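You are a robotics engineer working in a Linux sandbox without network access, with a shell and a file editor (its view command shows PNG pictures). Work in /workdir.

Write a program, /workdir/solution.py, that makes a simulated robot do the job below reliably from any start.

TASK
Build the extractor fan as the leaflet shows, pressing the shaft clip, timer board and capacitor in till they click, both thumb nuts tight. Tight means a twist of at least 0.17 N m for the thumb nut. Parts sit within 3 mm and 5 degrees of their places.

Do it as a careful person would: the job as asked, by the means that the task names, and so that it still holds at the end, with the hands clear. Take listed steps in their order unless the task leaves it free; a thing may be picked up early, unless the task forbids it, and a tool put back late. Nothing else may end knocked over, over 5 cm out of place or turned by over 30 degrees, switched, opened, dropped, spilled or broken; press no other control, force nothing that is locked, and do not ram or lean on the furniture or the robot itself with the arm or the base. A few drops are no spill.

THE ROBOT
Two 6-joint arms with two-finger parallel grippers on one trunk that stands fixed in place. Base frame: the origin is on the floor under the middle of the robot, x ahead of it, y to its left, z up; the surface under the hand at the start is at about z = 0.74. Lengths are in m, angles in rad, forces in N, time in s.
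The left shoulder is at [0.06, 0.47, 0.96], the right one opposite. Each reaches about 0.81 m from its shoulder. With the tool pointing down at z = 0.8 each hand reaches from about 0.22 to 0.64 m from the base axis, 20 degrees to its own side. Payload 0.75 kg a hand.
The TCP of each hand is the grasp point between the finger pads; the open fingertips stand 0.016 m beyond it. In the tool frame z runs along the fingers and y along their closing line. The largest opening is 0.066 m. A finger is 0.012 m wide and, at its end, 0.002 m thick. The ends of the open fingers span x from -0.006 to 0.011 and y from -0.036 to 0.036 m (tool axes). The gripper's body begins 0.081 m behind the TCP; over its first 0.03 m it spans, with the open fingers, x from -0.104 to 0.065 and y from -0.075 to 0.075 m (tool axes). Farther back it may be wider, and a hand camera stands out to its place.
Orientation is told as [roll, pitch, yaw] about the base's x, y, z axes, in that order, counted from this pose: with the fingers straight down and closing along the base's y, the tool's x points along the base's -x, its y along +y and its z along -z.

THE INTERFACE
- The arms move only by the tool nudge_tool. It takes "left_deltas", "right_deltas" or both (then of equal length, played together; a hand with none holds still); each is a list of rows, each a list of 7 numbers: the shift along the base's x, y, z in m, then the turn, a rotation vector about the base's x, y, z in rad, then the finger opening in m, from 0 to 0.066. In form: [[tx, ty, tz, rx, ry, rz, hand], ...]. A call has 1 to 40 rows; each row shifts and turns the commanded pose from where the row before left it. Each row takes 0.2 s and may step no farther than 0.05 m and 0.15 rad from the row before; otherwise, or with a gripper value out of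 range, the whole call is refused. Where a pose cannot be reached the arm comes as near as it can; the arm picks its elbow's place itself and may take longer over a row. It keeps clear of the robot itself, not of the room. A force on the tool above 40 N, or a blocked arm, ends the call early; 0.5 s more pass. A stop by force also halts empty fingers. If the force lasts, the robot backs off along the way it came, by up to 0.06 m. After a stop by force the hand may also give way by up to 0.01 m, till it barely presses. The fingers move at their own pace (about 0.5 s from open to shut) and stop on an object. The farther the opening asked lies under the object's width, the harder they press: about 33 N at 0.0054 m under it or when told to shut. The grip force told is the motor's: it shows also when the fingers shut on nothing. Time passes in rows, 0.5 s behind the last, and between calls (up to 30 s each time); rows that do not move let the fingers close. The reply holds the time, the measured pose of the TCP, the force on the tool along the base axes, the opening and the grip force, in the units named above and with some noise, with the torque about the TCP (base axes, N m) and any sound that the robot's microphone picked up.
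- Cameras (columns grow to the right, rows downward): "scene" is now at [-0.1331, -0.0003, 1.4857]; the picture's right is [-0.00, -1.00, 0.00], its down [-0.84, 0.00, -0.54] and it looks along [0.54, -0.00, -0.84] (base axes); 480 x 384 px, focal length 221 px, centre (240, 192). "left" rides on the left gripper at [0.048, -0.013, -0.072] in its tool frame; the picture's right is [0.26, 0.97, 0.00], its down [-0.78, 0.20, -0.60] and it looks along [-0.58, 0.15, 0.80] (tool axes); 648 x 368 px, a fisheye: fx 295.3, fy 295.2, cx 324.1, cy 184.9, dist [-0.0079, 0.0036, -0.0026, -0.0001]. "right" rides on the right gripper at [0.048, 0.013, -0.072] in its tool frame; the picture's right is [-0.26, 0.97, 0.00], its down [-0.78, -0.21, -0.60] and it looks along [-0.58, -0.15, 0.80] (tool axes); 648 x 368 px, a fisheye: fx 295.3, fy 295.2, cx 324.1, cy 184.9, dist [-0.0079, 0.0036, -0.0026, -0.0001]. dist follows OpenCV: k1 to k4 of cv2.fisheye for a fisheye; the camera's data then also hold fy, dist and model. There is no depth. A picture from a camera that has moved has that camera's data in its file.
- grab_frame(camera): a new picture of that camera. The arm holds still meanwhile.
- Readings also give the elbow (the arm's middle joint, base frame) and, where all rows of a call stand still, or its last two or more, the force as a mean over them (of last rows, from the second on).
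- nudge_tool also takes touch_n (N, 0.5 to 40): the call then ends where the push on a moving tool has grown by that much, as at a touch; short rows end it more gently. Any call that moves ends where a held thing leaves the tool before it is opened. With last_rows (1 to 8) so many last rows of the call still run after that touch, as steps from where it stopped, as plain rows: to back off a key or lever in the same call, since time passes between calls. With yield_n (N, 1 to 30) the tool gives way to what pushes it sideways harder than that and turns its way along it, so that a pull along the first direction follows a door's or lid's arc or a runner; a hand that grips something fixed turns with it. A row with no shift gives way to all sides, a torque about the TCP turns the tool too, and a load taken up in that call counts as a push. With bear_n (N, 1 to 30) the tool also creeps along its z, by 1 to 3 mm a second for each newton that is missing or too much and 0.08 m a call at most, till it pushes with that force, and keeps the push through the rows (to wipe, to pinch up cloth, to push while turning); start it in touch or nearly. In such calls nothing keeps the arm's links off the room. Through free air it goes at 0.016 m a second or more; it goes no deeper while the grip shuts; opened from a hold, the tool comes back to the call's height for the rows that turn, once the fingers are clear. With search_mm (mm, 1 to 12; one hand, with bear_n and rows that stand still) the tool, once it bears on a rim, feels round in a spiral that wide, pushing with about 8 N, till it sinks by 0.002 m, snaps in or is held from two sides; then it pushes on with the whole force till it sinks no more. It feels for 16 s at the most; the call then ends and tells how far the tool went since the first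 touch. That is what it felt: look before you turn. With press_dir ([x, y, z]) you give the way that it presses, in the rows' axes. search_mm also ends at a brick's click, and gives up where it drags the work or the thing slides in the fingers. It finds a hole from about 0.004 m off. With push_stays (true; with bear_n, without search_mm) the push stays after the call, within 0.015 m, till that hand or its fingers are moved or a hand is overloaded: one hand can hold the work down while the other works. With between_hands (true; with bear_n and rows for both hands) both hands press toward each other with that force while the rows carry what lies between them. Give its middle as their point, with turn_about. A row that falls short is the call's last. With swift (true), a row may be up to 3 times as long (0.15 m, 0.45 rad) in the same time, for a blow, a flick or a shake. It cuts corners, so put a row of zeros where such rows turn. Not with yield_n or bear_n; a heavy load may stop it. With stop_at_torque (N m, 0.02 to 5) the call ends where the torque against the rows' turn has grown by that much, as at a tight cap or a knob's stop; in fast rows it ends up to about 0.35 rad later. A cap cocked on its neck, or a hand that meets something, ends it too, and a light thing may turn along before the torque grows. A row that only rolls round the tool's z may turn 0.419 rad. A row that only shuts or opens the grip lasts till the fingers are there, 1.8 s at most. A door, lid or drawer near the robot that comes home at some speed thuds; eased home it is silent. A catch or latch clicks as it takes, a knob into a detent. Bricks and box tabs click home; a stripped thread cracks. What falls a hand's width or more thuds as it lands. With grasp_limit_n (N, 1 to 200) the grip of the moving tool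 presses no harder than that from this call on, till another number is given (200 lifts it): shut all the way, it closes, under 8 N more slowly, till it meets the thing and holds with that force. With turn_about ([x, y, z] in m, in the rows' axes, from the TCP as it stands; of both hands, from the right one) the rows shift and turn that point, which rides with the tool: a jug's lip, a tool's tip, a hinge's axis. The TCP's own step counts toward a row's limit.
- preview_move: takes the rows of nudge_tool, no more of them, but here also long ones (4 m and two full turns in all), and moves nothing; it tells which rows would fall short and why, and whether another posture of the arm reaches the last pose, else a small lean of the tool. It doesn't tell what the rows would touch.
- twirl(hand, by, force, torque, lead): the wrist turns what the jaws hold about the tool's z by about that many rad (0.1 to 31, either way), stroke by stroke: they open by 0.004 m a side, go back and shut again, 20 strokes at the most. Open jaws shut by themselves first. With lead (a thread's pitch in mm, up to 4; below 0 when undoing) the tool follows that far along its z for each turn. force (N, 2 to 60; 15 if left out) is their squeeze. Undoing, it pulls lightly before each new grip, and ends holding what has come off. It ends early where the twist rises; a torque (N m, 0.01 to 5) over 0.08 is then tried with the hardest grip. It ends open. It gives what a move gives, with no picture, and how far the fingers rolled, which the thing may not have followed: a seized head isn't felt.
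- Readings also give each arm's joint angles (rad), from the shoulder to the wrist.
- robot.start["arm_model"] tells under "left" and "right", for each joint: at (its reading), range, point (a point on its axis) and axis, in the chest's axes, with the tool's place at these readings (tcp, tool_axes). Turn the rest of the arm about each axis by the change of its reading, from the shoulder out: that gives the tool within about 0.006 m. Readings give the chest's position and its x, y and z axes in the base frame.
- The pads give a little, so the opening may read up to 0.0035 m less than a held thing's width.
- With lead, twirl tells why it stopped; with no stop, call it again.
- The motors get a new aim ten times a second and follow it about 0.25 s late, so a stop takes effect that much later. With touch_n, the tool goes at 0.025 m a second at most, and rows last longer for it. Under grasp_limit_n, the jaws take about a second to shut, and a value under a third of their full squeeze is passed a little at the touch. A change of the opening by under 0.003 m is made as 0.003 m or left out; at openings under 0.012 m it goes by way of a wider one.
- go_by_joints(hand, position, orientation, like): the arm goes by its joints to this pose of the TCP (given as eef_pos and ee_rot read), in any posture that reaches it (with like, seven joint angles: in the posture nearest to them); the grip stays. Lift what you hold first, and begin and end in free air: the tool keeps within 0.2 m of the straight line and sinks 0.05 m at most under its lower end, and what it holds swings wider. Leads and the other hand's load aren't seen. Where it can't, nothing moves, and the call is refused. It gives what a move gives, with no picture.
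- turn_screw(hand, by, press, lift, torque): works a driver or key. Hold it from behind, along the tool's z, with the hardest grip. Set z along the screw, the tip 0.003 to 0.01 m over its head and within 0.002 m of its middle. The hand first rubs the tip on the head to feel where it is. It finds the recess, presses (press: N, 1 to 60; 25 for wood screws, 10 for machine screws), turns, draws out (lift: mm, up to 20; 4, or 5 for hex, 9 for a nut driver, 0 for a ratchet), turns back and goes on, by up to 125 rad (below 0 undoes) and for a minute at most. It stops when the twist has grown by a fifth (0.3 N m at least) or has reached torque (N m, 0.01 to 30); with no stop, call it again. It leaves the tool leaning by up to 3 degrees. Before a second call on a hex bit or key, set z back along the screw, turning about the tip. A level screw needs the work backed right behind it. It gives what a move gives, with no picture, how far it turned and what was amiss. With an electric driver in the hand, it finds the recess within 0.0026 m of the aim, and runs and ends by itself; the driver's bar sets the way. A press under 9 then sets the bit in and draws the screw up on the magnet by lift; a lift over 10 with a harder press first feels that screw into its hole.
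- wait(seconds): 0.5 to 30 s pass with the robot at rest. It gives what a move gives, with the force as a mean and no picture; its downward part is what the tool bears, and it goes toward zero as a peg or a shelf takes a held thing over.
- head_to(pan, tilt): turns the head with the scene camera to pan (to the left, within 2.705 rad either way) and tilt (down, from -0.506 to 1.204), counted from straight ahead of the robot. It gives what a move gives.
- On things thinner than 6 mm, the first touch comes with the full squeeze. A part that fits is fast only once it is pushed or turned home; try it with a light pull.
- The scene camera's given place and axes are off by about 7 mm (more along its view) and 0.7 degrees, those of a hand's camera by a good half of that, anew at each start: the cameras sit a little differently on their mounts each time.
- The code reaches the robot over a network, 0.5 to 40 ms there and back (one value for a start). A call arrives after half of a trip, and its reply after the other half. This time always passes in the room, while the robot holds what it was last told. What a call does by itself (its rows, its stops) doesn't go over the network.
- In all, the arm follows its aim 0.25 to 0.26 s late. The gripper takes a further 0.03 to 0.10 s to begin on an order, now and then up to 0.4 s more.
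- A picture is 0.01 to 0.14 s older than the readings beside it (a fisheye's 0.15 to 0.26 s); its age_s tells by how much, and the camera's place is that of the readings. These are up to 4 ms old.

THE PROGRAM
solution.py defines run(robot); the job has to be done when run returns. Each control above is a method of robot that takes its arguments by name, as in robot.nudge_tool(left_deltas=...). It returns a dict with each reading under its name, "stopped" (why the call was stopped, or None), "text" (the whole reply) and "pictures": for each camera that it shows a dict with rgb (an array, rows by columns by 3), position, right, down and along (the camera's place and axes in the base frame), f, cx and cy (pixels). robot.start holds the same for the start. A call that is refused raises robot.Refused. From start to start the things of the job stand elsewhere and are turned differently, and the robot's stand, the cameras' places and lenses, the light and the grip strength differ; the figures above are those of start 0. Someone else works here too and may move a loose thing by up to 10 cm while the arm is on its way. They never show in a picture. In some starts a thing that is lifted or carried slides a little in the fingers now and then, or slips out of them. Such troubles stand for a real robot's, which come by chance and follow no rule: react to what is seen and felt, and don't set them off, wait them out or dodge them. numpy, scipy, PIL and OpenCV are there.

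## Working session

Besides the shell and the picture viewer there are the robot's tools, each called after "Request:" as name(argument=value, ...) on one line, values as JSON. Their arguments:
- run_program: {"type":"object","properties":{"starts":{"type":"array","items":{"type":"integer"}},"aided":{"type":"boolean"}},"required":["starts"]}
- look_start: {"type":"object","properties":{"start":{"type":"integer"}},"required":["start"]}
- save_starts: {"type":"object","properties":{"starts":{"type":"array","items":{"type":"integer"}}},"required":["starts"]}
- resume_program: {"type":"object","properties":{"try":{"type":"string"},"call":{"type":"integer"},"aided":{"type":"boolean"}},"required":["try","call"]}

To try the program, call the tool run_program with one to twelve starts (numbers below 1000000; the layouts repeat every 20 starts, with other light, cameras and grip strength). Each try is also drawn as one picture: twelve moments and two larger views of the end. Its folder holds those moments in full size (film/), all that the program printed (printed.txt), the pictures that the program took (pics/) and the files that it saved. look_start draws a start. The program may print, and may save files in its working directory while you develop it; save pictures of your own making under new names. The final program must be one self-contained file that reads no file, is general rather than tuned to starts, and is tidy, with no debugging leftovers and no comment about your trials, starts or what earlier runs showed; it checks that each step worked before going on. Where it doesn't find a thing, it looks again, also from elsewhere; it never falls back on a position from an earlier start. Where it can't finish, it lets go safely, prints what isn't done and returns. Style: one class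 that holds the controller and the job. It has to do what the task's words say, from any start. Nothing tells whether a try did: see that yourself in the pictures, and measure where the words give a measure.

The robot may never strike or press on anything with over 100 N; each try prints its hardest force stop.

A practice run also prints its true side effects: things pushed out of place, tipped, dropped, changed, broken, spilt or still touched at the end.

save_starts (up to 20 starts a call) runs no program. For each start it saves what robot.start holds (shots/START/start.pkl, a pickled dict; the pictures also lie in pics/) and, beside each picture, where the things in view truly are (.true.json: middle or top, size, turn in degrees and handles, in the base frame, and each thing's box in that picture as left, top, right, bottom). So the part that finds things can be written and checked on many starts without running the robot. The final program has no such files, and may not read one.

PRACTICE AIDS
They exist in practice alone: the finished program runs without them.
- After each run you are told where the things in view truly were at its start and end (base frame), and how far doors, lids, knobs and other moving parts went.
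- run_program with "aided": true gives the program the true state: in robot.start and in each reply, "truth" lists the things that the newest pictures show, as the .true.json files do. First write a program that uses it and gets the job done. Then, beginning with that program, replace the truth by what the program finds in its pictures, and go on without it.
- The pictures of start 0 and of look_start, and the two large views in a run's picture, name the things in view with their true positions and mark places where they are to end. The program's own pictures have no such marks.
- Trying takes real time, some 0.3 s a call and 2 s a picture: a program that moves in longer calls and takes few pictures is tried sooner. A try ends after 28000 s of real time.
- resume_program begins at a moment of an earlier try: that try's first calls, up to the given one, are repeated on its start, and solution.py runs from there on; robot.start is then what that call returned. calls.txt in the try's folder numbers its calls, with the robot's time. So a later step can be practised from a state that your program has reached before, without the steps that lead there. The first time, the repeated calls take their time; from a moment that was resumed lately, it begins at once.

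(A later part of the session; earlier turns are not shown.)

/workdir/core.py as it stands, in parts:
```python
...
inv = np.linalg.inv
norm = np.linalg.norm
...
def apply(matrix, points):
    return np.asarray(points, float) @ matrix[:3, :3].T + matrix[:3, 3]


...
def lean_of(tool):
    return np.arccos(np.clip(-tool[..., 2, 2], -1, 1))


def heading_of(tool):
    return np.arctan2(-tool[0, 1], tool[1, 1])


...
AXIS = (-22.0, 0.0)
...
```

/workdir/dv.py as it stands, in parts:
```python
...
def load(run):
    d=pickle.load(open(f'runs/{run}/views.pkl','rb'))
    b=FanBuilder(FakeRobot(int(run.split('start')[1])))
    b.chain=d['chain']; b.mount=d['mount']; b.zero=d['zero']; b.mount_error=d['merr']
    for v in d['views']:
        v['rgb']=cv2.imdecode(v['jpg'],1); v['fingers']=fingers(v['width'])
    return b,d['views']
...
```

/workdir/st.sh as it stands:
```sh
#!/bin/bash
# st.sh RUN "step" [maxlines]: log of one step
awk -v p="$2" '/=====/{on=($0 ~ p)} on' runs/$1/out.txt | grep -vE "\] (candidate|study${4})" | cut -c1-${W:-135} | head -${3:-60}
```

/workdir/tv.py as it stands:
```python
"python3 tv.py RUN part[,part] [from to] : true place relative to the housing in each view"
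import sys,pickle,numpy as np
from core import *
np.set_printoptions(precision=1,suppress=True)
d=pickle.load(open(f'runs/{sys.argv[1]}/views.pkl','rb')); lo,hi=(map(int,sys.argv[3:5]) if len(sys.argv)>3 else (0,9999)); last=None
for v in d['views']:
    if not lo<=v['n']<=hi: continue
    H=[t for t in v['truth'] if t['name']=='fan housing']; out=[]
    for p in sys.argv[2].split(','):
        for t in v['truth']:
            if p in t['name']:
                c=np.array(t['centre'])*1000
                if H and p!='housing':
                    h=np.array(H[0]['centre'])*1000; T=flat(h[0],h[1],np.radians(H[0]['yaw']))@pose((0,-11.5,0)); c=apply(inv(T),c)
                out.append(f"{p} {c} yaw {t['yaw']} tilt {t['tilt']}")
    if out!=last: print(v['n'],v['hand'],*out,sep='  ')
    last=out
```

```bash
cd /workdir; python3 sm.py 024; ./st.sh 024_start8 "install clip" 45
```

```text
## 024_start5
[64] stand [315.  60.] -120.0 ['clip'] 23.79 
[293] motor: LOST motor
[297] motor: found again motor [-66.91 -42.93  -0.19]
[408] clip: SLID clip x2
[872] nut 1: slipped 0.0 0.0 [-0.19  0.86  1.74]
[878] nut 1: LOST housing
[909] nut 1: FAILED the housing can't be found
910 calls 1596s cpu 397.91
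plac:E3,E4 moun:relay,E4,E3,E4,E3,E2,p2,t-2,t0 flap:E3,E4,E4,p0 moto:E4,E3,p-1 impe:E4,E2,p0 clip:E4,E2,p1* boar:E2,E4,E3,p-0* capa:relay,E3,E3,relay,E3,E2,E3,E3,E3,p-1* ring:E4,E3,E3,p0 filt:E3,E3,p-0 cove:E3,p0 nut 1:E3,p1,T0.09@31 nut 2:E3,E3,p-3
true  | holdy -0.1 -0.2
## 024_start6
[65] stand [315.  60.] -165.0 ['mount', 'motor'] 21.66 
[295] motor: LOST motor
[297] motor: found again motor [59.45 73.02 -0.09]
[1029] nut 2: slipped 21.9 19.6 [5.31 6.16 0.08]
1034 calls 1758s cpu 144.06
plac:E4,E4,E4,E4 moun:E4,E5,E4,p-0,t-2,t-0 flap:E5,E5,E5,p-1 moto:E5,E4,E3,p-2 impe:E4,E5,E5,p0 clip:relay,E4,E5,E5,E5,E5,p0* boar:E6,E5,E5,p-0* capa:relay,E5,E5,relay,E5,E4,E5,E4,E4,p0* ring:E4,E5,E5,p0 filt:E5,E4,E4,p-1 cove:E5,E5,E5,p-0 nut 1:E6,E4,E4,p-0,T0.28@38 nut 2:E7,E5,E5,p1,T0.23@38
true ring 2.2/0 filt 1.8/0 | holdy 0.2 -0.1
## 024_start7
[62] stand [295.  30.] 180.0 [] 15.32 
[376] board: SLID board
[862] nut 2: slipped 17.0 17.0 [-0.02  1.1   0.14]
[892] nut 2: slipped 18.1 18.1 [0.7  1.49 0.5 ]
[923] nut 2: slipped 17.4 17.4 [0.04 1.63 0.73]
[955] nut 2: slipped 17.4 17.4 [1.44 0.3  0.79]
[958] nut 2: FAILED nut 2 does not get tight
960 calls 1646s cpu 129.27
moun:p-1,t-2,t5 flap:E2,p-0,S3/2 moto:E3,p-2 impe:E3,p0 clip:E3,E2,E2,p0* boar:E2,p2* capa:relay,E3,E2,p1* ring:E3,E3,p-0 filt:p-0 cove:relay,E2,p0 nut 1:p1,T0.3@38 nut 2:E2,p2,T0.0@0,T0.0@0,T0.0@0,T0.0@0
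true moun 2.3/4 | holdy 0.0 -0.0
## 024_start8
errors {'housing': 11, 'cover': 10, 'board': 11, 'flap': 14, 'ring': 12, 'impeller': 11, 'filter': 11, 'capacitor': 11, 'mount': 12, 'clip': 12, 'nut 1': 12, 'nut 2': 11, 'motor': 11, 'holder': 13}
[65] stand [295. 150.] 0.0 [] 21.23 
[231] flap: SLID flap
[377] clip: no clear pose clip x3
[397] clip: SLID clip
[397] clip: FAILED there is no room to put the clip down
397 calls 689s cpu 112.1
moun:relay,E10,E9,E10,E10,E10,p0,t-3,t-0 flap:E9,E10,E10,p2 moto:E11,E9,E8,p-3 impe:E10,E11,E10,p0 clip:E9,E11,E10
true  | holdy 0.6 -0.2
[363 639s] ===== install clip
[363 639s] route clip left 0 2.8 [274.63 147.43 780.02] True
[366 650s] spot clip [-2.93 -2.3   0.37] [-0.01 -0.01 -0.  ] found 31 match 0.75
[369 653s] spot clip [ 0.31  0.18 -0.  ] [ 0.  0. -0.] found 36 match 0.88
[375 660s] grip clip 13.4 30.0 [ 0.02  0.3   0.75 -0.    0.    0.  ]
[377 662s] hold clip [-0.08  0.57 -0.23] [-0.03 -0.07 -0.  ] found 14 match 0.70 slid [ 1.01  0.43 -1.87] [-0.03 -5.49 -0.  ] found 16 
[377 662s] inhand clip true [-6.99  3.43 12.03] err [ 8.87 -2.85 -0.51] w 13.4
[377 662s] no clear pose clip
[379 668s] hold clip [-0.13  0.67 -0.18] [-0.02 -0.15 -0.  ] found 16 match 0.80 slid [ 1.07  0.43 -1.98] [-0.03 -5.9  -0.  ] found 16 
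[379 668s] inhand clip true [12.73  3.87 11.74] err [-10.9   -3.19  -0.16] w 13.4
[383 673s] lower [ 0.46 -0.36  5.81] [0.34, 0.25, 0.71]
[384 674s] lower [-2.91 -0.3   3.09] [-1.45, 0.56, 1.14]
[385 676s] lower [-0.9  -0.27  2.71] [-4.06, 0.55, 5.11]
[387 679s] route clip left 0 2.14 [274.63 147.43 780.02] True
[389 681s] spot clip [-1.3  -0.44 -0.16] [-0.   -0.02 -0.  ] found 35 match 0.85
[392 683s] spot clip [ 0.14 -0.06 -0.21] [ 0.01 -0.02  0.  ] found 36 match 0.89
[395 687s] grip clip 13.4 29.5 [-0.26 -0.23 -0.5   0.   -0.   -0.  ]
[397 689s] hold clip [-0.59  0.41 -0.74] [-0.03 -0.17  0.  ] found 13 match 0.65 slid [ 0.63  0.4  -2.35] [-0.04 -5.88  0.  ] found 18 
[397 689s] SLID clip
[397 689s] inhand clip true [12.09  4.16 11.86] err [-9.55 -3.76 -1.21] w 13.4
[397 689s] no clear pose clip
[397 689s] FAILED there is no room to put the clip down
[397 689s] no clear pose clip
[397 689s] cpu 112.1
```

```bash
cd /workdir && grep -hE "SLID|inhand (flap|board|clip)" runs/024_start[578]/out.txt | cut -c1-100 | head -50; ./st.sh 024_start7 "install mount" 70 | tail -42
```

```text
[79 201s] inhand clip true [ 5.93 -1.65 11.38] err [-3.12  1.86  1.24] w 13.9
[81 203s] inhand clip true [ 7.21 -0.41 10.78] err [-4.36  0.63  1.94] w 13.9
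[251 473s] inhand flap true [14.81  3.18 34.85] err [-1.42 -3.27  0.44] w 1.7
[253 476s] inhand flap true [15.37  3.53 35.27] err [-1.78 -3.55  0.01] w 1.7
[261 485s] inhand flap true [15.48  3.62 36.18] err [-2.06 -3.82 -0.88] w 1.7
[408 692s] SLID clip
[408 692s] inhand clip true [ 5.91  0.69 11.34] err [-4.02 -0.57  1.6 ] w 13.4
[410 696s] SLID clip
[410 696s] inhand clip true [ 4.12 -1.77 12.51] err [-2.    1.79 -0.32] w 13.4
[417 703s] inhand clip true [ 4.6  -1.54 12.26] err [-2.49  1.48 -0.1 ] w 13.4
[452 753s] inhand board true [-0.34  8.16 29.88] err [ 1.64 -2.35  0.31] w 0.7
[454 759s] inhand board true [-2.49  5.81 31.17] err [ 3.83 -0.01 -0.96] w 0.7
[462 768s] inhand board true [-1.78  5.95 31.78] err [ 3.4 -0.3 -1.5] w 0.7
[198 390s] inhand flap true [ 2.88  1.87 37.07] err [-0.43 -1.93 -0.5 ] w 1.9
[200 396s] inhand flap true [ 4.87 -0.63 36.34] err [-2.19  0.57  0.29] w 1.9
[206 402s] inhand flap true [ 5.21 -1.41 36.87] err [-2.39  1.3  -0.2 ] w 1.9
[336 585s] inhand clip true [ 3.9  -0.03 11.9 ] err [-2.59  0.21  1.08] w 14.1
[338 589s] inhand clip true [ 2.02 -2.23 11.6 ] err [-0.56  2.49  0.71] w 14.1
[344 595s] inhand clip true [ 2.44 -2.2  12.23] err [-1.    2.35 -0.01] w 14.1
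[376 641s] SLID board
[376 641s] inhand board true [ 2.09  7.01 32.54] err [ 1.3  -1.17 -2.47] w 0.7
[378 645s] inhand board true [ 3.73  7.52 31.44] err [-0.37 -1.72 -1.42] w 0.7
[386 654s] inhand board true [ 3.89  7.06 31.02] err [-0.21 -1.55 -0.81] w 0.7
[229 457s] inhand flap true [11.36 -8.46 36.04] err [-7.88  9.12  0.26] w 1.8
[231 461s] SLID flap
[231 461s] inhand flap true [14.71  4.7  37.75] err [-10.07  -4.6   -1.86] w 1.8
[239 470s] inhand flap true [14.65  4.99 37.62] err [-10.04  -4.84  -1.75] w 1.8
[377 662s] inhand clip true [-6.99  3.43 12.03] err [ 8.87 -2.85 -0.51] w 13.4
[379 668s] inhand clip true [12.73  3.87 11.74] err [-10.9   -3.19  -0.16] w 13.4
[397 689s] SLID clip
[397 689s] inhand clip true [12.09  4.16 11.86] err [-9.55 -3.76 -1.21] w 13.4
[110 254s] ===== install mount
[110 254s] route mount left 0 1.96 [318.3   29.46 744.  ] True
[114 270s] spot mount [-1.1 -0.7 -0.5] [-0.01  0.03 -0.01] found 65 match 0.51
[118 274s] spot mount [-0.03 -0.15  0.16] [-0.01 -0.01 -0.  ] found 49 match 0.48
[121 278s] grip mount 4.1 15.2 [ 0.81 -0.06  0.44  0.    0.    0.  ]
[123 280s] hold mount [ 1.14  0.52 -0.21] [-0.51 -0.55  0.91] found 55 match 0.73 slid [ 1.57  0.54 -0.13] [-0.41 -1.05  0.06] found 54
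[123 280s] inhand mount true [  4.26 -21.37  16.16] err [-1.69  0.95  0.76] w 4.1
[125 288s] hold mount [ 0.97  0.41 -0.08] [-0.71 -0.2   0.78] found 55 match 0.74 slid [ 1.34  0.46 -0.03] [-0.54 -0.55  0.05] found 56
[125 288s] inhand mount true [  1.39 -21.44  16.82] err [1.02 0.94 0.31] w 4.1
[125 288s] spot housing [ 0.02 -0.14  0.36] [-0.13 -0.02  0.02] found 127 match 0.83
[133 296s] hold mount [1.45 0.27 0.35] [-0.34  0.21  1.19] found 31 match 0.42 slid [1.9  0.3  0.88] [ 0.07 -0.    0.1 ] found 32 match
[133 296s] inhand mount true [  1.61 -21.51  17.59] err [ 1.48  0.81 -0.15] w 4.1
[133 296s] spot housing [-0.25 -0.28  0.41] [-0.   -0.01  0.07] found 52 match 0.72
[140 305s] lower [ 0.83 -0.99 10.49] [-0.47, 0.8, 0.8]
[141 306s] lower [0.13 0.   6.38] [-0.74, 1.37, 0.71]
[142 308s] lower [ 0.83 -0.3   5.19] [-1.75, 2.91, 5.01]
[142 308s] inserted mount [0. 0. 0.] 3.19
[143 309s] bear 6.0 [ 0.83 -0.2   2.99] [0.81, -0.31, 9.59]
[144 311s] bear 8 [ 0.34 -0.19 -0.34] [0.02, 0.45, 8.85]
[145 313s] bear 8 [ 0.33 -0.21 -0.61] [1.94, -3.41, 5.86]
[146 314s] pressed mount -0.61 False
[150 321s] spot housing [ 0.1   0.95 -0.27] [-0.03  0.08 -0.14] found 182 match 0.81
[158 331s] lower [ 0.32 -0.79  7.92] [-0.55, 1.04, 0.83]
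[159 333s] lower [-0.78 -0.29  3.6 ] [-0.61, 0.78, 0.77]
[160 334s] lower [ 0.41 -2.1   3.43] [-1.27, 2.18, 4.57]
[161 336s] bear 6.0 [-0.18  0.6   3.92] [-0.06, -0.54, 2.21]
[162 338s] bear 11 [-0.87  1.19 -1.7 ] [-0.38, 0.83, 10.61]
[163 339s] bear 11 [-0.87  1.1  -1.5 ] [-2.21, 3.64, 18.27]
[164 340s] tamped mount -1.5 False
[167 345s] spot housing [-0.1  -0.29  0.44] [-0.02  0.07 -0.07] found 233 match 0.78
[175 355s] lower [ 0.67 -0.34  6.83] [-0.26, 1.05, 3.61]
[176 357s] bear 6.0 [0.29 0.17 5.59] [-0.29, 1.33, 9.36]
[177 358s] bear 11 [-0.13  0.25  5.22] [0.4, -0.25, 5.77]
[178 360s] bear 11 [-0.62  0.37  4.6 ] [-1.7, 3.58, 15.17]
[179 361s] bear 11 [-0.63  0.35  4.62] [-2.35, 3.43, 15.33]
[180 362s] tamped mount 4.62 False
[183 366s] spot housing [-0.22 -0.08 -0.13] [ 0.11 -0.18  0.03] found 201 match 0.75
[183 366s] spot mount [ 0.29 -1.1   0.38] [-0.17  0.15  0.  ] found 35 match 0.42
[183 366s] seated mount [ 0.12  0.3  -0.21] 0.1
[183 366s] TRUE mount [-21.   -1.5  14. ] 174 4 H (array([294.,  17., 782.]), -180.0)
```

```bash
cd /workdir && W=170 ./st.sh 024_start7 "install nut 2" 40; ./st.sh 024_start5 "tighten nut 1" 70 | awk 'NR<12 || NR>32'
```

```text
[668 1070s] ===== install nut 2
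[668 1070s] route nut 2 left 0 2.11 [372.74  86.91 816.29] True
[671 1081s] spot nut 2 [-1.07 -0.38  0.4 ] [ 0.   -0.01  0.  ] found 54 match 0.90
[675 1084s] spot nut 2 [-0.05  0.05  0.27] [ 0.01 -0.01  0.  ] found 49 match 0.82
[681 1092s] grip nut 2 22.2 30.3 [ 3.04 -0.82  2.27  0.    0.01  0.  ]
[683 1094s] hold nut 2 [-0.12  0.12  0.4 ] [-0.01  0.39 -0.01] found 30 match 0.66 slid [-0.2   0.11  0.44] [-0.03  1.05 -0.01] found 31 match 0.68
[683 1094s] inhand nut 2 true [-1.56 -0.7  10.55] err [-1.67  0.81 -0.41] w 22.2
[685 1099s] hold nut 2 [-0.06  0.04  0.37] [ 0.   0.2 -0. ] found 22 match 0.47 slid [-0.42  0.12  0.74] [-0.01  0.89 -0.01] found 25 match 0.52
[685 1099s] inhand nut 2 true [-2.78 -1.45 11.33] err [-0.39  1.49 -1.24] w 22.2
[685 1099s] spot cover [-0.72  0.   -0.21] [-0.03 -0.05 -0.1 ] found 83 match 0.68
[693 1108s] hold nut 2 [-0.04 -0.06  0.31] [-0.01  0.12  0.01] found 20 match 0.42 slid [-0.15 -0.01  0.24] [-0.01  1.65  0.  ] found 24 match 0.50
[693 1108s] inhand nut 2 true [-2.99 -2.37 11.37] err [-0.17  2.31 -1.35] w 22.2
[693 1108s] spot cover [-0.21  0.34  0.13] [-0.01 -0.01  0.06] found 56 match 0.68
[698 1114s] lower [-0.6   0.72  8.61] [-0.6, 0.99, 0.26]
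[699 1116s] lower [ 0.09 -0.19  7.83] [-0.9, 1.85, 3.93]
[700 1117s] lower [0.2  0.1  3.62] [-0.25, 1.38, 3.01]
[701 1119s] lower [0.29 0.   3.53] [-1.14, 2.54, 10.97]
[701 1119s] inserted nut 2 [0. 0. 0.] 1.53
[702 1120s] bear 3 [-0.11  0.41  1.62] [1.28, -2.01, -1.72]
[703 1122s] bear 3 [-0.11  0.41  1.62] [0.82, -0.79, -1.64]
[704 1123s] pressed nut 2 1.62 False
[708 1128s] spot cover [-0.03  0.44  0.1 ] [ 0.07 -0.08  0.29] found 104 match 0.73
[708 1128s] spot nut 2 [ 0.27 -0.79  0.19] [ 0.04 -0.14 -0.  ] found 26 match 0.43
[708 1128s] seated nut 2 [ 0.91 -0.82  1.76] 0.64
[708 1128s] TRUE nut 2 [-75.77 -59.83  84.  ] -354 0 H (array([292.,  18., 782.]), 179.0)
[708 1128s] TRUE nut 2 [74.19 58.8  84.  ] -172 0 H (array([292.,  18., 782.]), 179.0)
[773 1219s] ===== tighten nut 1
[775 1224s] spot cover [ 0.92 -2.03 -1.53] [ 0.05 -0.11 -0.14] found 269 match 0.80
[775 1224s] brace left 0.24 0.4
[778 1228s] lower [ 0.54 -0.26 14.64] [-0.83, 0.45, 0.79]
[779 1230s] lower [ 0.14 -0.05 11.26] [-0.33, 0.45, 0.58]
[780 1231s] lower [ 0.33 -0.44 10.94] [-1.44, 1.68, 5.97]
[783 1238s] spot cover [ 0.65 -0.34  0.11] [ 0.11 -0.09  0.47] found 262 match 0.82
[798 1259s] turn nut 1 1.1 1.1 0.02 22.6 [-0.08 -0.48 -0.8 ] [0.74, 0.67, 5.12]
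[799 1262s] turn nut 1 2.2 0.0 0.02 22.6 [-0.51 -0.58 -0.91] [0.68, 0.42, 6.01]
[800 1264s] turn nut 1 3.3 -1.1 0.04 22.6 [-0.82 -0.07 -1.11] [0.69, 0.07, 6.61]
[801 1267s] turn nut 1 4.4 -2.2 0.02 22.6 [-0.42 -0.03 -1.15] [0.61, 0.17, 6.38]
[863 1406s] turn nut 1 28.6 0.0 0.04 21.8 [ 0.12 -0.75  0.73] [0.64, 0.91, 4.23]
[864 1409s] turn nut 1 29.7 -1.1 0.05 21.8 [ 0.01 -0.25  0.53] [0.88, 1.06, 5.41]
[865 1412s] turn nut 1 30.8 -2.2 0.09 21.8 [ 0.4  -0.15  0.43] [0.64, 1.16, 5.4]
[872 1426s] slipped 0.0 0.0 [-0.19  0.86  1.74]
[875 1432s] tightened nut 1 0.09
[878 1442s] spot cover [-12.9   -4.24  -0.56] [ 0.21 -0.26  1.01] found 130 match 0.40
[878 1442s] LOST housing
[909 1563s] FAILED the housing can't be found
[910 1596s] cpu 397.91
```

```bash
cd /workdir && ./st.sh 024_start5 "tighten nut 1" 70 | head -34 | cut -c1-110; python3 tv.py 024_start5 nut,cover 660 900 | cut -c1-200; python3 tv.py 024_start7 nut,cover 700 960 | cut -c1-200;  python3 tv.py 024_start7 housing 700 960;  python3 tv.py 024_start5 housing 660 900
```

```text
[773 1219s] ===== tighten nut 1
[775 1224s] spot cover [ 0.92 -2.03 -1.53] [ 0.05 -0.11 -0.14] found 269 match 0.80
[775 1224s] brace left 0.24 0.4
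[778 1228s] lower [ 0.54 -0.26 14.64] [-0.83, 0.45, 0.79]
[779 1230s] lower [ 0.14 -0.05 11.26] [-0.33, 0.45, 0.58]
[780 1231s] lower [ 0.33 -0.44 10.94] [-1.44, 1.68, 5.97]
[783 1238s] spot cover [ 0.65 -0.34  0.11] [ 0.11 -0.09  0.47] found 262 match 0.82
[798 1259s] turn nut 1 1.1 1.1 0.02 22.6 [-0.08 -0.48 -0.8 ] [0.74, 0.67, 5.12]
[799 1262s] turn nut 1 2.2 0.0 0.02 22.6 [-0.51 -0.58 -0.91] [0.68, 0.42, 6.01]
[800 1264s] turn nut 1 3.3 -1.1 0.04 22.6 [-0.82 -0.07 -1.11] [0.69, 0.07, 6.61]
[801 1267s] turn nut 1 4.4 -2.2 0.02 22.6 [-0.42 -0.03 -1.15] [0.61, 0.17, 6.38]
[809 1284s] turn nut 1 5.5 1.1 0.07 22.8 [-0.37 -0.67 -0.99] [1.0, 0.3, 5.76]
[810 1286s] turn nut 1 6.6 0.0 0.07 22.6 [-0.3  -0.69 -1.02] [0.73, 0.5, 5.6]
[811 1289s] turn nut 1 7.7 -1.1 0.03 22.6 [ 0.1  -0.57 -1.09] [0.9, 0.96, 7.45]
[812 1291s] turn nut 1 8.8 -2.2 0.05 22.6 [-0.01 -0.55 -1.28] [0.53, 0.53, 6.74]
[820 1308s] turn nut 1 9.9 1.1 0.07 22.6 [ 0.03 -0.75  0.23] [0.77, 0.33, 5.1]
[821 1310s] turn nut 1 11.0 0.0 0.03 22.6 [ 0.02 -0.68  0.1 ] [1.23, 1.03, 5.98]
[822 1313s] turn nut 1 12.1 -1.1 0.04 22.6 [-0.22 -0.66  0.01] [0.58, 0.22, 6.04]
[823 1316s] turn nut 1 13.2 -2.2 0.01 22.6 [-0.11 -0.45 -0.17] [0.91, 0.25, 6.12]
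[830 1331s] turn nut 1 14.3 1.1 0.04 22.6 [ 0.53 -0.74 -0.56] [0.48, 0.78, 7.46]
[831 1334s] turn nut 1 15.4 0.0 0.05 22.6 [-0.19 -0.96 -0.38] [0.66, 0.56, 6.27]
[832 1336s] turn nut 1 16.5 -1.1 0.06 22.6 [-0.31 -0.16 -0.89] [0.55, 0.69, 7.33]
[833 1339s] turn nut 1 17.6 -2.2 0.05 22.6 [-0.51  0.04 -0.79] [0.37, 0.35, 7.01]
[840 1355s] turn nut 1 18.7 1.1 -0.02 22.6 [ 0.02 -0.34  0.04] [-0.01, 0.5, 5.35]
[841 1358s] turn nut 1 19.8 0.0 0.05 22.6 [ 0.01 -0.45 -0.37] [0.3, 0.37, 5.17]
[842 1360s] turn nut 1 20.9 -1.1 0.05 22.6 [-0.1  -0.45 -0.77] [1.17, 0.22, 5.76]
[843 1363s] turn nut 1 22.0 -2.2 0.01 22.6 [-0.01 -0.44 -0.86] [0.85, 0.37, 5.47]
[851 1380s] turn nut 1 23.1 1.1 0.06 22.6 [ 0.04 -1.15 -0.56] [0.59, 0.94, 6.4]
[852 1382s] turn nut 1 24.2 0.0 0.05 22.3 [-1.08 -1.28 -0.6 ] [0.33, 0.94, 5.46]
[853 1384s] turn nut 1 25.3 -1.1 -0.01 22.1 [-0.89 -0.98 -0.8 ] [0.9, 1.01, 6.14]
[854 1387s] turn nut 1 26.4 -2.2 0.07 22.1 [-0.2  -0.23 -1.05] [1.07, 1.04, 6.66]
[862 1404s] turn nut 1 27.5 1.1 0.07 21.8 [ 0.92 -0.85  0.94] [0.9, 0.8, 3.82]
[863 1406s] turn nut 1 28.6 0.0 0.04 21.8 [ 0.12 -0.75  0.73] [0.64, 0.91, 4.23]
[864 1409s] turn nut 1 29.7 -1.1 0.05 21.8 [ 0.01 -0.25  0.53] [0.88, 1.06, 5.41]
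662  right  nut [ -9.8 160.5   7. ] yaw -68.0 tilt 0  nut [-322.   233.2    7. ] yaw -43.0 tilt 0  cover [-27.9 341.8  46. ] yaw 95.0 tilt 1
664  right  nut [ -9.8 160.5   7. ] yaw -68.0 tilt 0  nut [-322.   233.2    7. ] yaw -43.0 tilt 0  cover [ -3.8  -8.  106. ] yaw 59.0 tilt 0
672  right  nut [ -9.8 160.5   7. ] yaw -68.0 tilt 0  nut [-322.   233.2    7. ] yaw -43.0 tilt 0  cover [ 1.5  0.8 82. ] yaw 60.0 tilt 0
691  right  nut [ -9.8 160.5   7. ] yaw -68.0 tilt 0  nut [-322.   233.2    7. ] yaw -43.0 tilt 0  cover [-0.2 -0.2 66. ] yaw 60.0 tilt 0
706  left  nut [ -9.8 160.5   7. ] yaw -68.0 tilt 0  nut [-323.7  232.2   33. ] yaw -44.0 tilt 1  cover [-0.2 -0.2 66. ] yaw 60.0 tilt 0
708  left  nut [ -9.8 160.5   7. ] yaw -68.0 tilt 0  nut [ 73.2  60.7 114. ] yaw -89.0 tilt 0  cover [-0.2 -0.2 66. ] yaw 60.0 tilt 0
716  left  nut [ -9. 161.   7.] yaw -68.0 tilt 0  nut [75.4 60.8 95. ] yaw -92.0 tilt 2  cover [ 1.2 -0.5 66. ] yaw 60.0 tilt 0
732  left  nut [ -9.8 160.5   7. ] yaw -68.0 tilt 0  nut [74.6 60.3 84. ] yaw -92.0 tilt 0  cover [ 0.3 -1.  66. ] yaw 60.0 tilt 0
734  left  nut [ -9.8 160.5   7. ] yaw -68.0 tilt 0  cover [ 0.3 -1.  66. ] yaw 60.0 tilt 0
746  left  nut [-11.6 159.5  33. ] yaw -68.0 tilt 1  cover [ 0.3 -1.  66. ] yaw 60.0 tilt 0
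748  left  nut [-74.1 -68.2 119. ] yaw -97.0 tilt 0  cover [ 0.3 -1.  66. ] yaw 60.0 tilt 0
756  left  nut [-75.7 -63.4  98. ] yaw -98.0 tilt 0  cover [ 0.3 -1.  66. ] yaw 60.0 tilt 0
773  left  nut [-75.7 -60.2  84. ] yaw -98.0 tilt 0  nut [74.9 59.9 84. ] yaw -92.0 tilt 0  cover [-0.4 -0.2 66. ] yaw 61.0 tilt 0
783  right  nut [-74.9 -59.7  84. ] yaw -98.0 tilt 3  nut [74.9 59.9 84. ] yaw -92.0 tilt 0  cover [-0.4 -0.2 66. ] yaw 61.0 tilt 0
878  left  nut [-77.4 -58.   85. ] yaw -102.0 tilt 33  nut [74.8 60.3 80. ] yaw -65.0 tilt 0  cover [-0.1 -1.  67. ] yaw 62.0 tilt 2
708  left  nut [-75.8 -59.8  84. ] yaw -175.0 tilt 0  nut [74.2 58.8 84. ] yaw 7.0 tilt 0  cover [-0.8 -0.5 66. ] yaw 179.0 tilt 0
718  right  nut [-78.7 -60.9  85. ] yaw -178.0 tilt 38  nut [75.2 59.8 84. ] yaw 7.0 tilt 0  cover [ 0.2 -0.5 66. ] yaw 179.0 tilt 0
836  right  nut [-87.3 -63.   83. ] yaw 102.0 tilt 90  nut [74.8 59.2 79. ] yaw -16.0 tilt 0  cover [-0.2 -0.5 66. ] yaw -180.0 tilt 0
868  right  nut [-87. -62.  83.] yaw 64.0 tilt 90  nut [75.7 60.6 79. ] yaw -13.0 tilt 0  cover [ 0.4  0.5 66. ] yaw -178.0 tilt 0
877  left  nut [-87. -62.  83.] yaw 64.0 tilt 90  nut [75.6 59.6 79. ] yaw -14.0 tilt 0  cover [ 0.4  0.5 66. ] yaw -178.0 tilt 0
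898  right  nut [-87.6 -60.1  83. ] yaw 67.0 tilt 90  nut [75.5 60.1 79. ] yaw -12.0 tilt 0  cover [-1.   0.5 66. ] yaw -176.0 tilt 0
908  left  nut [-86.6 -60.2  83. ] yaw 67.0 tilt 90  nut [75.5 60.1 79. ] yaw -12.0 tilt 0  cover [ 0.   0.5 66. ] yaw -176.0 tilt 0
929  right  nut [-86.3 -59.5  83. ] yaw 72.0 tilt 90  nut [74.3 58.8 79. ] yaw -10.0 tilt 0  cover [-0.5 -0.5 66. ] yaw -174.0 tilt 0
940  left  nut [-85.3 -59.6  83. ] yaw 72.0 tilt 90  nut [75.3 58.7 79. ] yaw -10.0 tilt 0  cover [ 0.5 -0.7 66. ] yaw -174.0 tilt 0
708  left  housing [292.  18. 782.] yaw 179.0 tilt 0
836  right  housing [289.  21. 782.] yaw -179.0 tilt 0
868  right  housing [287.  25. 782.] yaw -177.0 tilt 0
898  right  housing [284.  28. 782.] yaw -175.0 tilt 0
929  right  housing [281.  30. 782.] yaw -173.0 tilt 0
940  left  housing [282.  30. 782.] yaw -173.0 tilt 0
662  right  housing [319.  54. 782.] yaw -120.0 tilt 0
716  left  housing [319.  55. 782.] yaw -120.0 tilt 0
732  left  housing [319.  54. 782.] yaw -120.0 tilt 0
773  left  housing [318.  56. 782.] yaw -119.0 tilt 0
878  left  housing [298.  56. 782.] yaw -118.0 tilt 0
```

View /workdir/runs/024_start5/film.png

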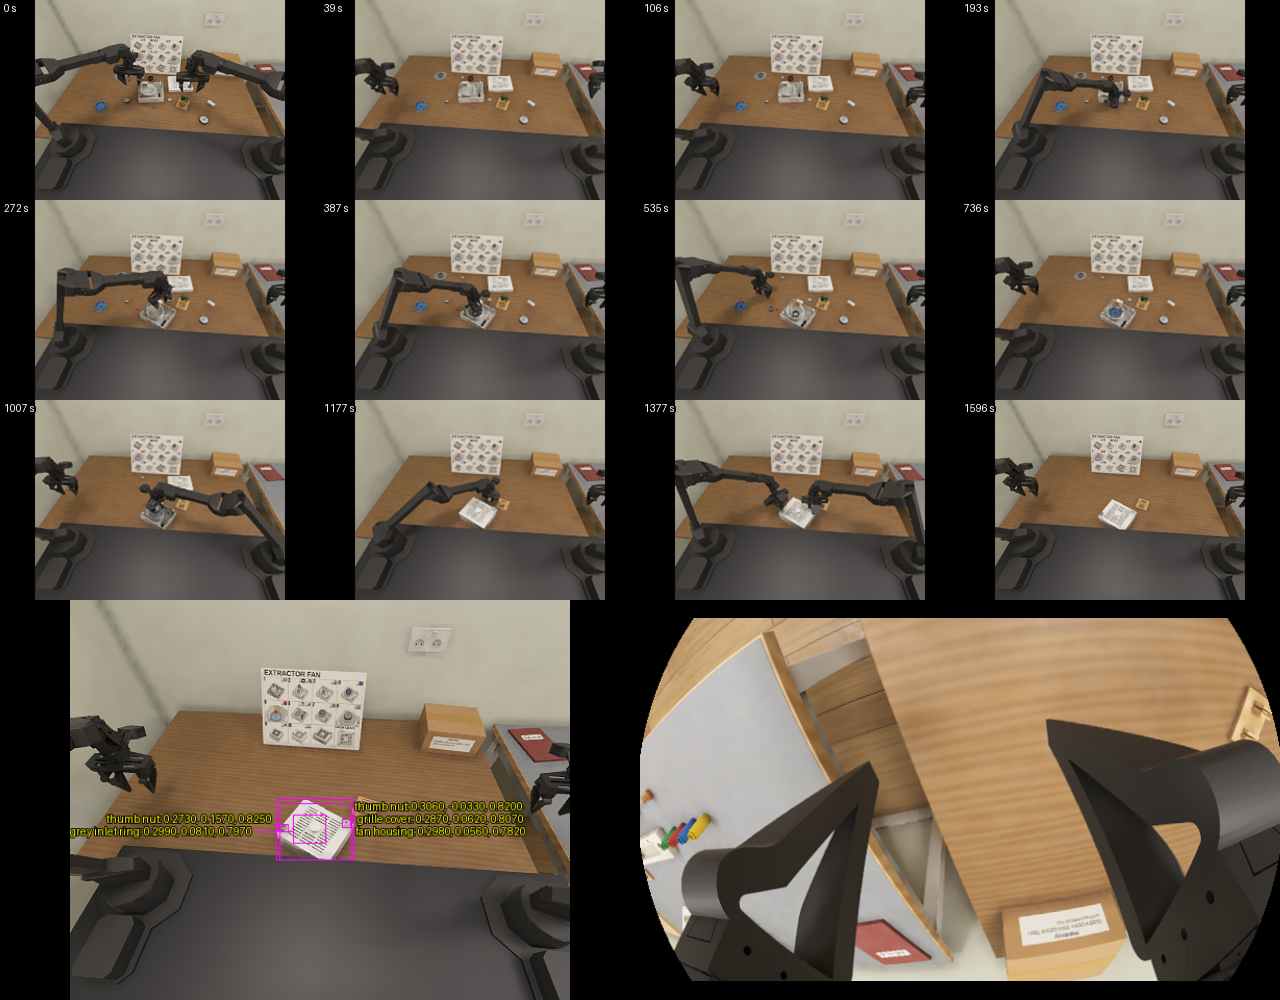

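```bash
cd /workdir && ./st.sh 024_start6 "tighten nut 1" 170 | tail -14 | cut -c1-110;  ./st.sh 024_start6 "tighten nut 2" 170 | awk 'NR<9||NR>36' | cut -c1-110; python3 tv.py 024_start6 housing 780 1040; ./st.sh 024_start7 "tighten nut 1" 170 | tail -9 | cut -c1-110; ./st.sh 022_start4 "tighten nut 1" 170 | tail -25 | cut -c1-110
```

```text
[885 1445s] turn nut 1 35.2 -2.2 0.03 21.9 [-0.22 -0.61 -0.23] [-0.82, 1.03, 11.5]
[891 1459s] turn nut 1 35.5 1.9 0.04 21.9 [ 0.07 -0.39  0.06] [-0.34, 0.41, 10.08]
[892 1460s] turn nut 1 35.8 1.6 0.04 21.9 [-0.23 -0.22  0.05] [-0.97, 1.35, 10.89]
[893 1462s] turn nut 1 36.1 1.3 0.07 21.9 [-0.23 -0.32  0.04] [-0.3, 0.64, 10.71]
[894 1463s] turn nut 1 36.4 1.0 0.07 21.9 [-0.42 -0.5   0.05] [-0.9, 1.62, 10.65]
[895 1465s] turn nut 1 36.7 0.7 0.01 21.9 [-0.51 -0.61 -0.04] [-0.73, 1.3, 10.35]
[896 1466s] turn nut 1 37.0 0.4 0.04 21.9 [-0.61 -0.62 -0.05] [-1.05, 1.77, 10.74]
[897 1468s] turn nut 1 37.3 0.1 0.06 21.9 [-0.6  -0.61 -0.03] [-1.22, 1.49, 10.49]
[898 1469s] turn nut 1 37.6 -0.2 0.04 21.9 [-0.71 -0.62 -0.14] [-0.93, 0.31, 11.46]
[899 1471s] turn nut 1 37.9 -0.5 0.16 21.9 [-0.6  -0.72 -0.03] [-0.24, 0.6, 10.97]
[900 1472s] turn nut 1 38.05 -0.65 0.28 22.1 [-0.61 -0.62 -0.03] [0.04, 0.76, 10.86]
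[903 1478s] tightened nut 1 0.28
[903 1478s] TRUE nut 1 [-75.38 -59.37  84.  ] -9 0 H (array([321.,  47., 782.]), -166.0)
[903 1478s] TRUE nut 1 [74.91 59.81 79.  ] 271 0 H (array([321.,  47., 782.]), -166.0)
[903 1478s] ===== tighten nut 2
[907 1490s] spot cover [-0.47 -0.55  0.16] [-0.04 -0.06 -0.02] found 259 match 0.80
[907 1490s] brace right 0.13 0.4
[910 1495s] lower [ 0.06 -0.69 13.52] [0.11, 0.54, 1.13]
[911 1496s] lower [-0.14 -0.68 10.62] [-0.27, -0.98, 0.7]
[912 1498s] lower [-0.57 -0.15  6.1 ] [-0.1, 0.21, 0.54]
[913 1500s] lower [-0.32  0.67  5.77] [-0.36, -0.22, 3.48]
[914 1501s] lower [-0.31  0.78  5.68] [-1.0, -0.84, 5.94]
[994 1680s] turn nut 2 30.8 -2.2 0.03 21.9 [ 0.5   0.29 -0.  ] [0.52, 0.17, 11.6]
[1002 1698s] turn nut 2 31.9 1.1 0.01 21.9 [-0.62  0.99 -1.5 ] [0.1, 0.83, 12.59]
[1003 1700s] turn nut 2 33.0 0.0 0.03 21.9 [-1.53  1.43 -1.51] [-0.7, 0.6, 12.58]
[1004 1702s] turn nut 2 33.3 -0.3 0.08 21.9 [-1.02  0.94 -1.53] [0.6, 0.26, 12.03]
[1005 1703s] turn nut 2 33.6 -0.6 0.02 21.9 [-1.42  1.05 -1.53] [-0.04, 0.9, 12.11]
[1006 1704s] turn nut 2 33.9 -0.9 0.04 21.9 [-1.52  0.95 -1.53] [0.39, 0.55, 12.35]
[1007 1706s] turn nut 2 34.2 -1.2 0.03 21.9 [-1.42  0.57 -1.34] [0.49, 0.46, 11.9]
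[1008 1708s] turn nut 2 34.5 -1.5 0.07 21.9 [-1.42  0.55 -1.33] [0.45, 0.66, 11.84]
[1009 1709s] turn nut 2 34.8 -1.8 0.0 21.9 [-0.91  0.17 -1.45] [0.28, 0.81, 11.4]
[1010 1711s] turn nut 2 35.1 -2.1 0.02 21.9 [-0.7   0.09 -1.57] [0.68, 0.85, 11.1]
[1011 1712s] turn nut 2 35.2 -2.2 0.04 21.9 [-0.6   0.07 -1.56] [0.1, 1.0, 11.14]
[1017 1725s] turn nut 2 35.5 1.9 0.0 21.9 [-0.12  0.17  0.29] [0.19, 1.62, 10.66]
[1018 1727s] turn nut 2 35.8 1.6 0.06 21.9 [-0.02  0.18  0.28] [-0.29, 1.12, 11.01]
[1019 1728s] turn nut 2 36.1 1.3 0.04 21.9 [-0.11  0.19  0.28] [-0.35, 0.8, 11.12]
[1020 1730s] turn nut 2 36.4 1.0 0.0 21.9 [-0.32  0.3   0.28] [-0.34, 0.17, 11.47]
[1021 1732s] turn nut 2 36.7 0.7 0.05 21.9 [-0.63  0.48  0.2 ] [0.07, 0.49, 11.94]
[1022 1733s] turn nut 2 37.0 0.4 0.03 21.9 [-0.63  0.49  0.29] [-0.05, 0.76, 11.76]
[1023 1734s] turn nut 2 37.3 0.1 0.04 21.9 [-0.52  0.41  0.17] [0.35, 1.34, 11.52]
[1024 1736s] turn nut 2 37.6 -0.2 0.09 21.9 [-1.03  0.89  0.09] [0.39, 0.64, 11.86]
[1025 1738s] turn nut 2 37.9 -0.5 0.19 22.1 [-0.52  0.72  0.16] [0.29, 0.94, 11.44]
[1026 1739s] turn nut 2 38.05 -0.65 0.23 22.3 [ 0.59  0.6  -0.23] [0.23, 1.19, 11.15]
[1027 1740s] turn nut 2 38.2 -0.8 0.15 22.5 [0.86 2.02 0.05] [-0.28, 0.54, 11.56]
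[1028 1742s] turn nut 2 38.35 -0.95 0.06 21.6 [2.03 3.92 0.04] [-0.26, 0.69, 11.47]
[1029 1743s] slipped 21.9 19.6 [5.31 6.16 0.08]
[1032 1749s] tightened nut 2 0.23
[1032 1749s] TRUE nut 2 [-74.14 -60.67  79.  ] 342 0 H (array([321.,  46., 782.]), -167.0)
[1032 1749s] TRUE nut 2 [74.81 59.91 79.  ] 272 0 H (array([321.,  46., 782.]), -167.0)
[1034 1758s] cpu 144.06
788  left  housing [321.  47. 782.] yaw -166.0 tilt 0
917  left  housing [321.  46. 782.] yaw -166.0 tilt 0
[825 1375s] turn nut 1 37.0 0.4 0.03 21.8 [-1.07  1.43  0.02] [2.54, 0.11, 2.0]
[826 1377s] turn nut 1 37.3 0.1 0.01 21.8 [-1.17  1.43  0.02] [1.66, 0.14, 2.47]
[827 1378s] turn nut 1 37.6 -0.2 -0.01 21.8 [-0.98  1.41  0.  ] [2.27, 0.11, 2.49]
[828 1380s] turn nut 1 37.9 -0.5 0.03 21.8 [-0.78  1.2  -0.11] [2.14, 0.23, 2.85]
[829 1381s] turn nut 1 38.2 -0.8 0.18 21.8 [-0.69  1.28 -0.13] [2.53, 0.08, 2.6]
[830 1382s] turn nut 1 38.35 -0.95 0.3 21.8 [-0.99  1.09 -0.12] [2.28, 0.52, 2.56]
[833 1388s] tightened nut 1 0.3
[833 1388s] TRUE nut 1 [-87.31 -62.99  83.  ] 281 90 H (array([289.,  21., 782.]), -179.0)
[833 1388s] TRUE nut 1 [74.84 59.2  79.  ] 163 0 H (array([289.,  21., 782.]), -179.0)
[805 1340s] turn nut 1 36.1 1.3 0.03 22.7 [-0.61 -0.02 -0.15] [-1.19, 0.05, 10.15]
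[806 1341s] turn nut 1 36.4 1.0 0.02 22.7 [-0.21 -0.32 -0.15] [-1.86, -0.06, 9.76]
[807 1342s] turn nut 1 36.7 0.7 0.02 22.7 [ 0.01  0.09 -0.13] [-2.22, 0.36, 10.03]
[808 1344s] turn nut 1 37.0 0.4 0.05 22.7 [ 0.7  -0.41 -0.04] [-2.02, 0.1, 9.83]
[809 1346s] turn nut 1 37.3 0.1 0.04 22.7 [ 1.12 -0.41 -0.03] [-1.47, 0.59, 9.78]
[810 1347s] turn nut 1 37.6 -0.2 0.13 22.7 [ 1.22 -0.1  -0.03] [-1.92, 0.68, 9.45]
[811 1349s] turn nut 1 37.9 -0.5 0.13 23.0 [-0.38  0.98 -0.31] [-1.63, 0.87, 9.19]
[812 1350s] turn nut 1 38.2 -0.8 0.17 21.8 [-0.58  0.88 -0.31] [-1.52, 0.57, 9.79]
[813 1352s] turn nut 1 38.35 -0.95 0.23 22.1 [-1.19  1.38 -0.31] [-1.12, 0.58, 10.05]
[814 1353s] turn nut 1 38.5 -1.1 0.19 22.4 [-2.8   1.36 -0.11] [-1.37, 1.09, 10.17]
[815 1354s] turn nut 1 38.65 -1.25 0.09 22.1 [-4.49  2.46 -0.18] [-0.74, 0.68, 10.64]
[819 1361s] tightened nut 1 0.23
[822 1368s] spot cover [1.71 2.41 1.2 ] [-0.14  0.   -0.57] found 249 match 0.77
[822 1368s] brace left 0.22 0.6
[828 1376s] lower [ 0.45 -0.15 12.46] [1.17, -0.42, 0.73]
[829 1378s] lower [ 0.73 -0.16 11.35] [-0.11, 0.37, 2.14]
[830 1379s] lower [ 0.82 -0.27 11.25] [1.96, 1.07, 6.05]
[833 1386s] spot cover [-2.74 -1.49 -1.36] [0.05 0.07 0.03] found 262 match 0.80
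[849 1410s] turn nut 1 38.95 1.9 0.22 22.7 [ 2.75 -0.29  1.02] [0.44, -0.11, 10.6]
[850 1411s] turn nut 1 39.1 1.75 0.01 22.1 [ 4.55 -0.98  0.91] [0.23, -0.12, 11.05]
[851 1413s] turn nut 1 39.4 1.45 0.17 21.1 [ 6.68 -2.46  0.8 ] [0.1, -0.54, 10.77]
[852 1414s] turn nut 1 39.55 1.3 0.39 21.1 [ 5.47 -1.67  0.91] [0.56, -1.27, 10.37]
[855 1420s] tightened nut 1 0.39
[855 1420s] TRUE nut 1 [-76.18 -59.64  84.  ] -281 0 H (array([310.,  16., 782.]), 165.0)
[855 1420s] TRUE nut 1 [75.12 59.58 79.  ] -231 0 H (array([310.,  16., 782.]), 165.0)
```

```bash
cd /workdir && cat > t47.py <<'E'
from dv import *
import re
for run in ('022_start1','022_start4','024_start5','024_start6','024_start7','024_start8'):
    V=pickle.load(open(f'runs/{run}/views.pkl','rb'))['views']
    G=[(int(a),float(b)) for a,b in re.findall(r'\[(\d+) \d+s\] tamped mount (\S+)',open(f'runs/{run}/out.txt').read())]
    for n,g in G:
        v=[v for v in V if v['n']<n][-1]; H=dict(v['fits'])['housing']; T=inv(H)@v['tool']; tip=apply(T,(2,0,16))[:2]-AXIS
        t=[t for t in v['truth'] if 'mount' in t['name']]
        print(run,n,g,v['hand'],'at angle',round(np.degrees(np.arctan2(tip[1],tip[0]))),'r',round(norm(tip)),'heading',round(np.degrees(heading_of(T))),'lean %.2f'%lean_of(T),[(x['centre'][2],x['tilt'],x['yaw']) for x in t])
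E
python3 t47.py; python3 dv.py 024_start7 "(150,167,183)" 2.2 3 "(420,420)"
```

```text
022_start1 168 0.28 left at angle -13 r 19 heading 164 lean 0.00 [(0.755, 6, 131.0)]
022_start4 172 -5.91 left at angle -42 r 17 heading 134 lean 0.00 [(0.755, 2, 121.0)]
024_start5 215 -1.94 left at angle 61 r 23 heading 64 lean 0.01 [(0.755, 2, 15.0)]
024_start5 233 0.48 left at angle -117 r 16 heading 64 lean 0.01 [(0.758, 16, 15.0)]
024_start6 215 -2.5 left at angle 114 r 22 heading 110 lean 0.00 [(0.754, 5, -153.0)]
024_start6 232 -0.39 left at angle -71 r 18 heading 110 lean 0.00 [(0.758, 16, -152.0)]
024_start7 164 -1.5 left at angle 114 r 22 heading 120 lean 0.00 [(0.754, 4, -9.0)]
024_start7 180 4.62 left at angle -62 r 20 heading 120 lean 0.01 [(0.758, 15, -8.0)]
024_start8 195 -3.33 left at angle -54 r 19 heading -56 lean 0.00 [(0.755, 7, -51.0)]
024_start8 212 -0.18 left at angle 122 r 19 heading -56 lean 0.01 [(0.757, 12, -49.0)]
```

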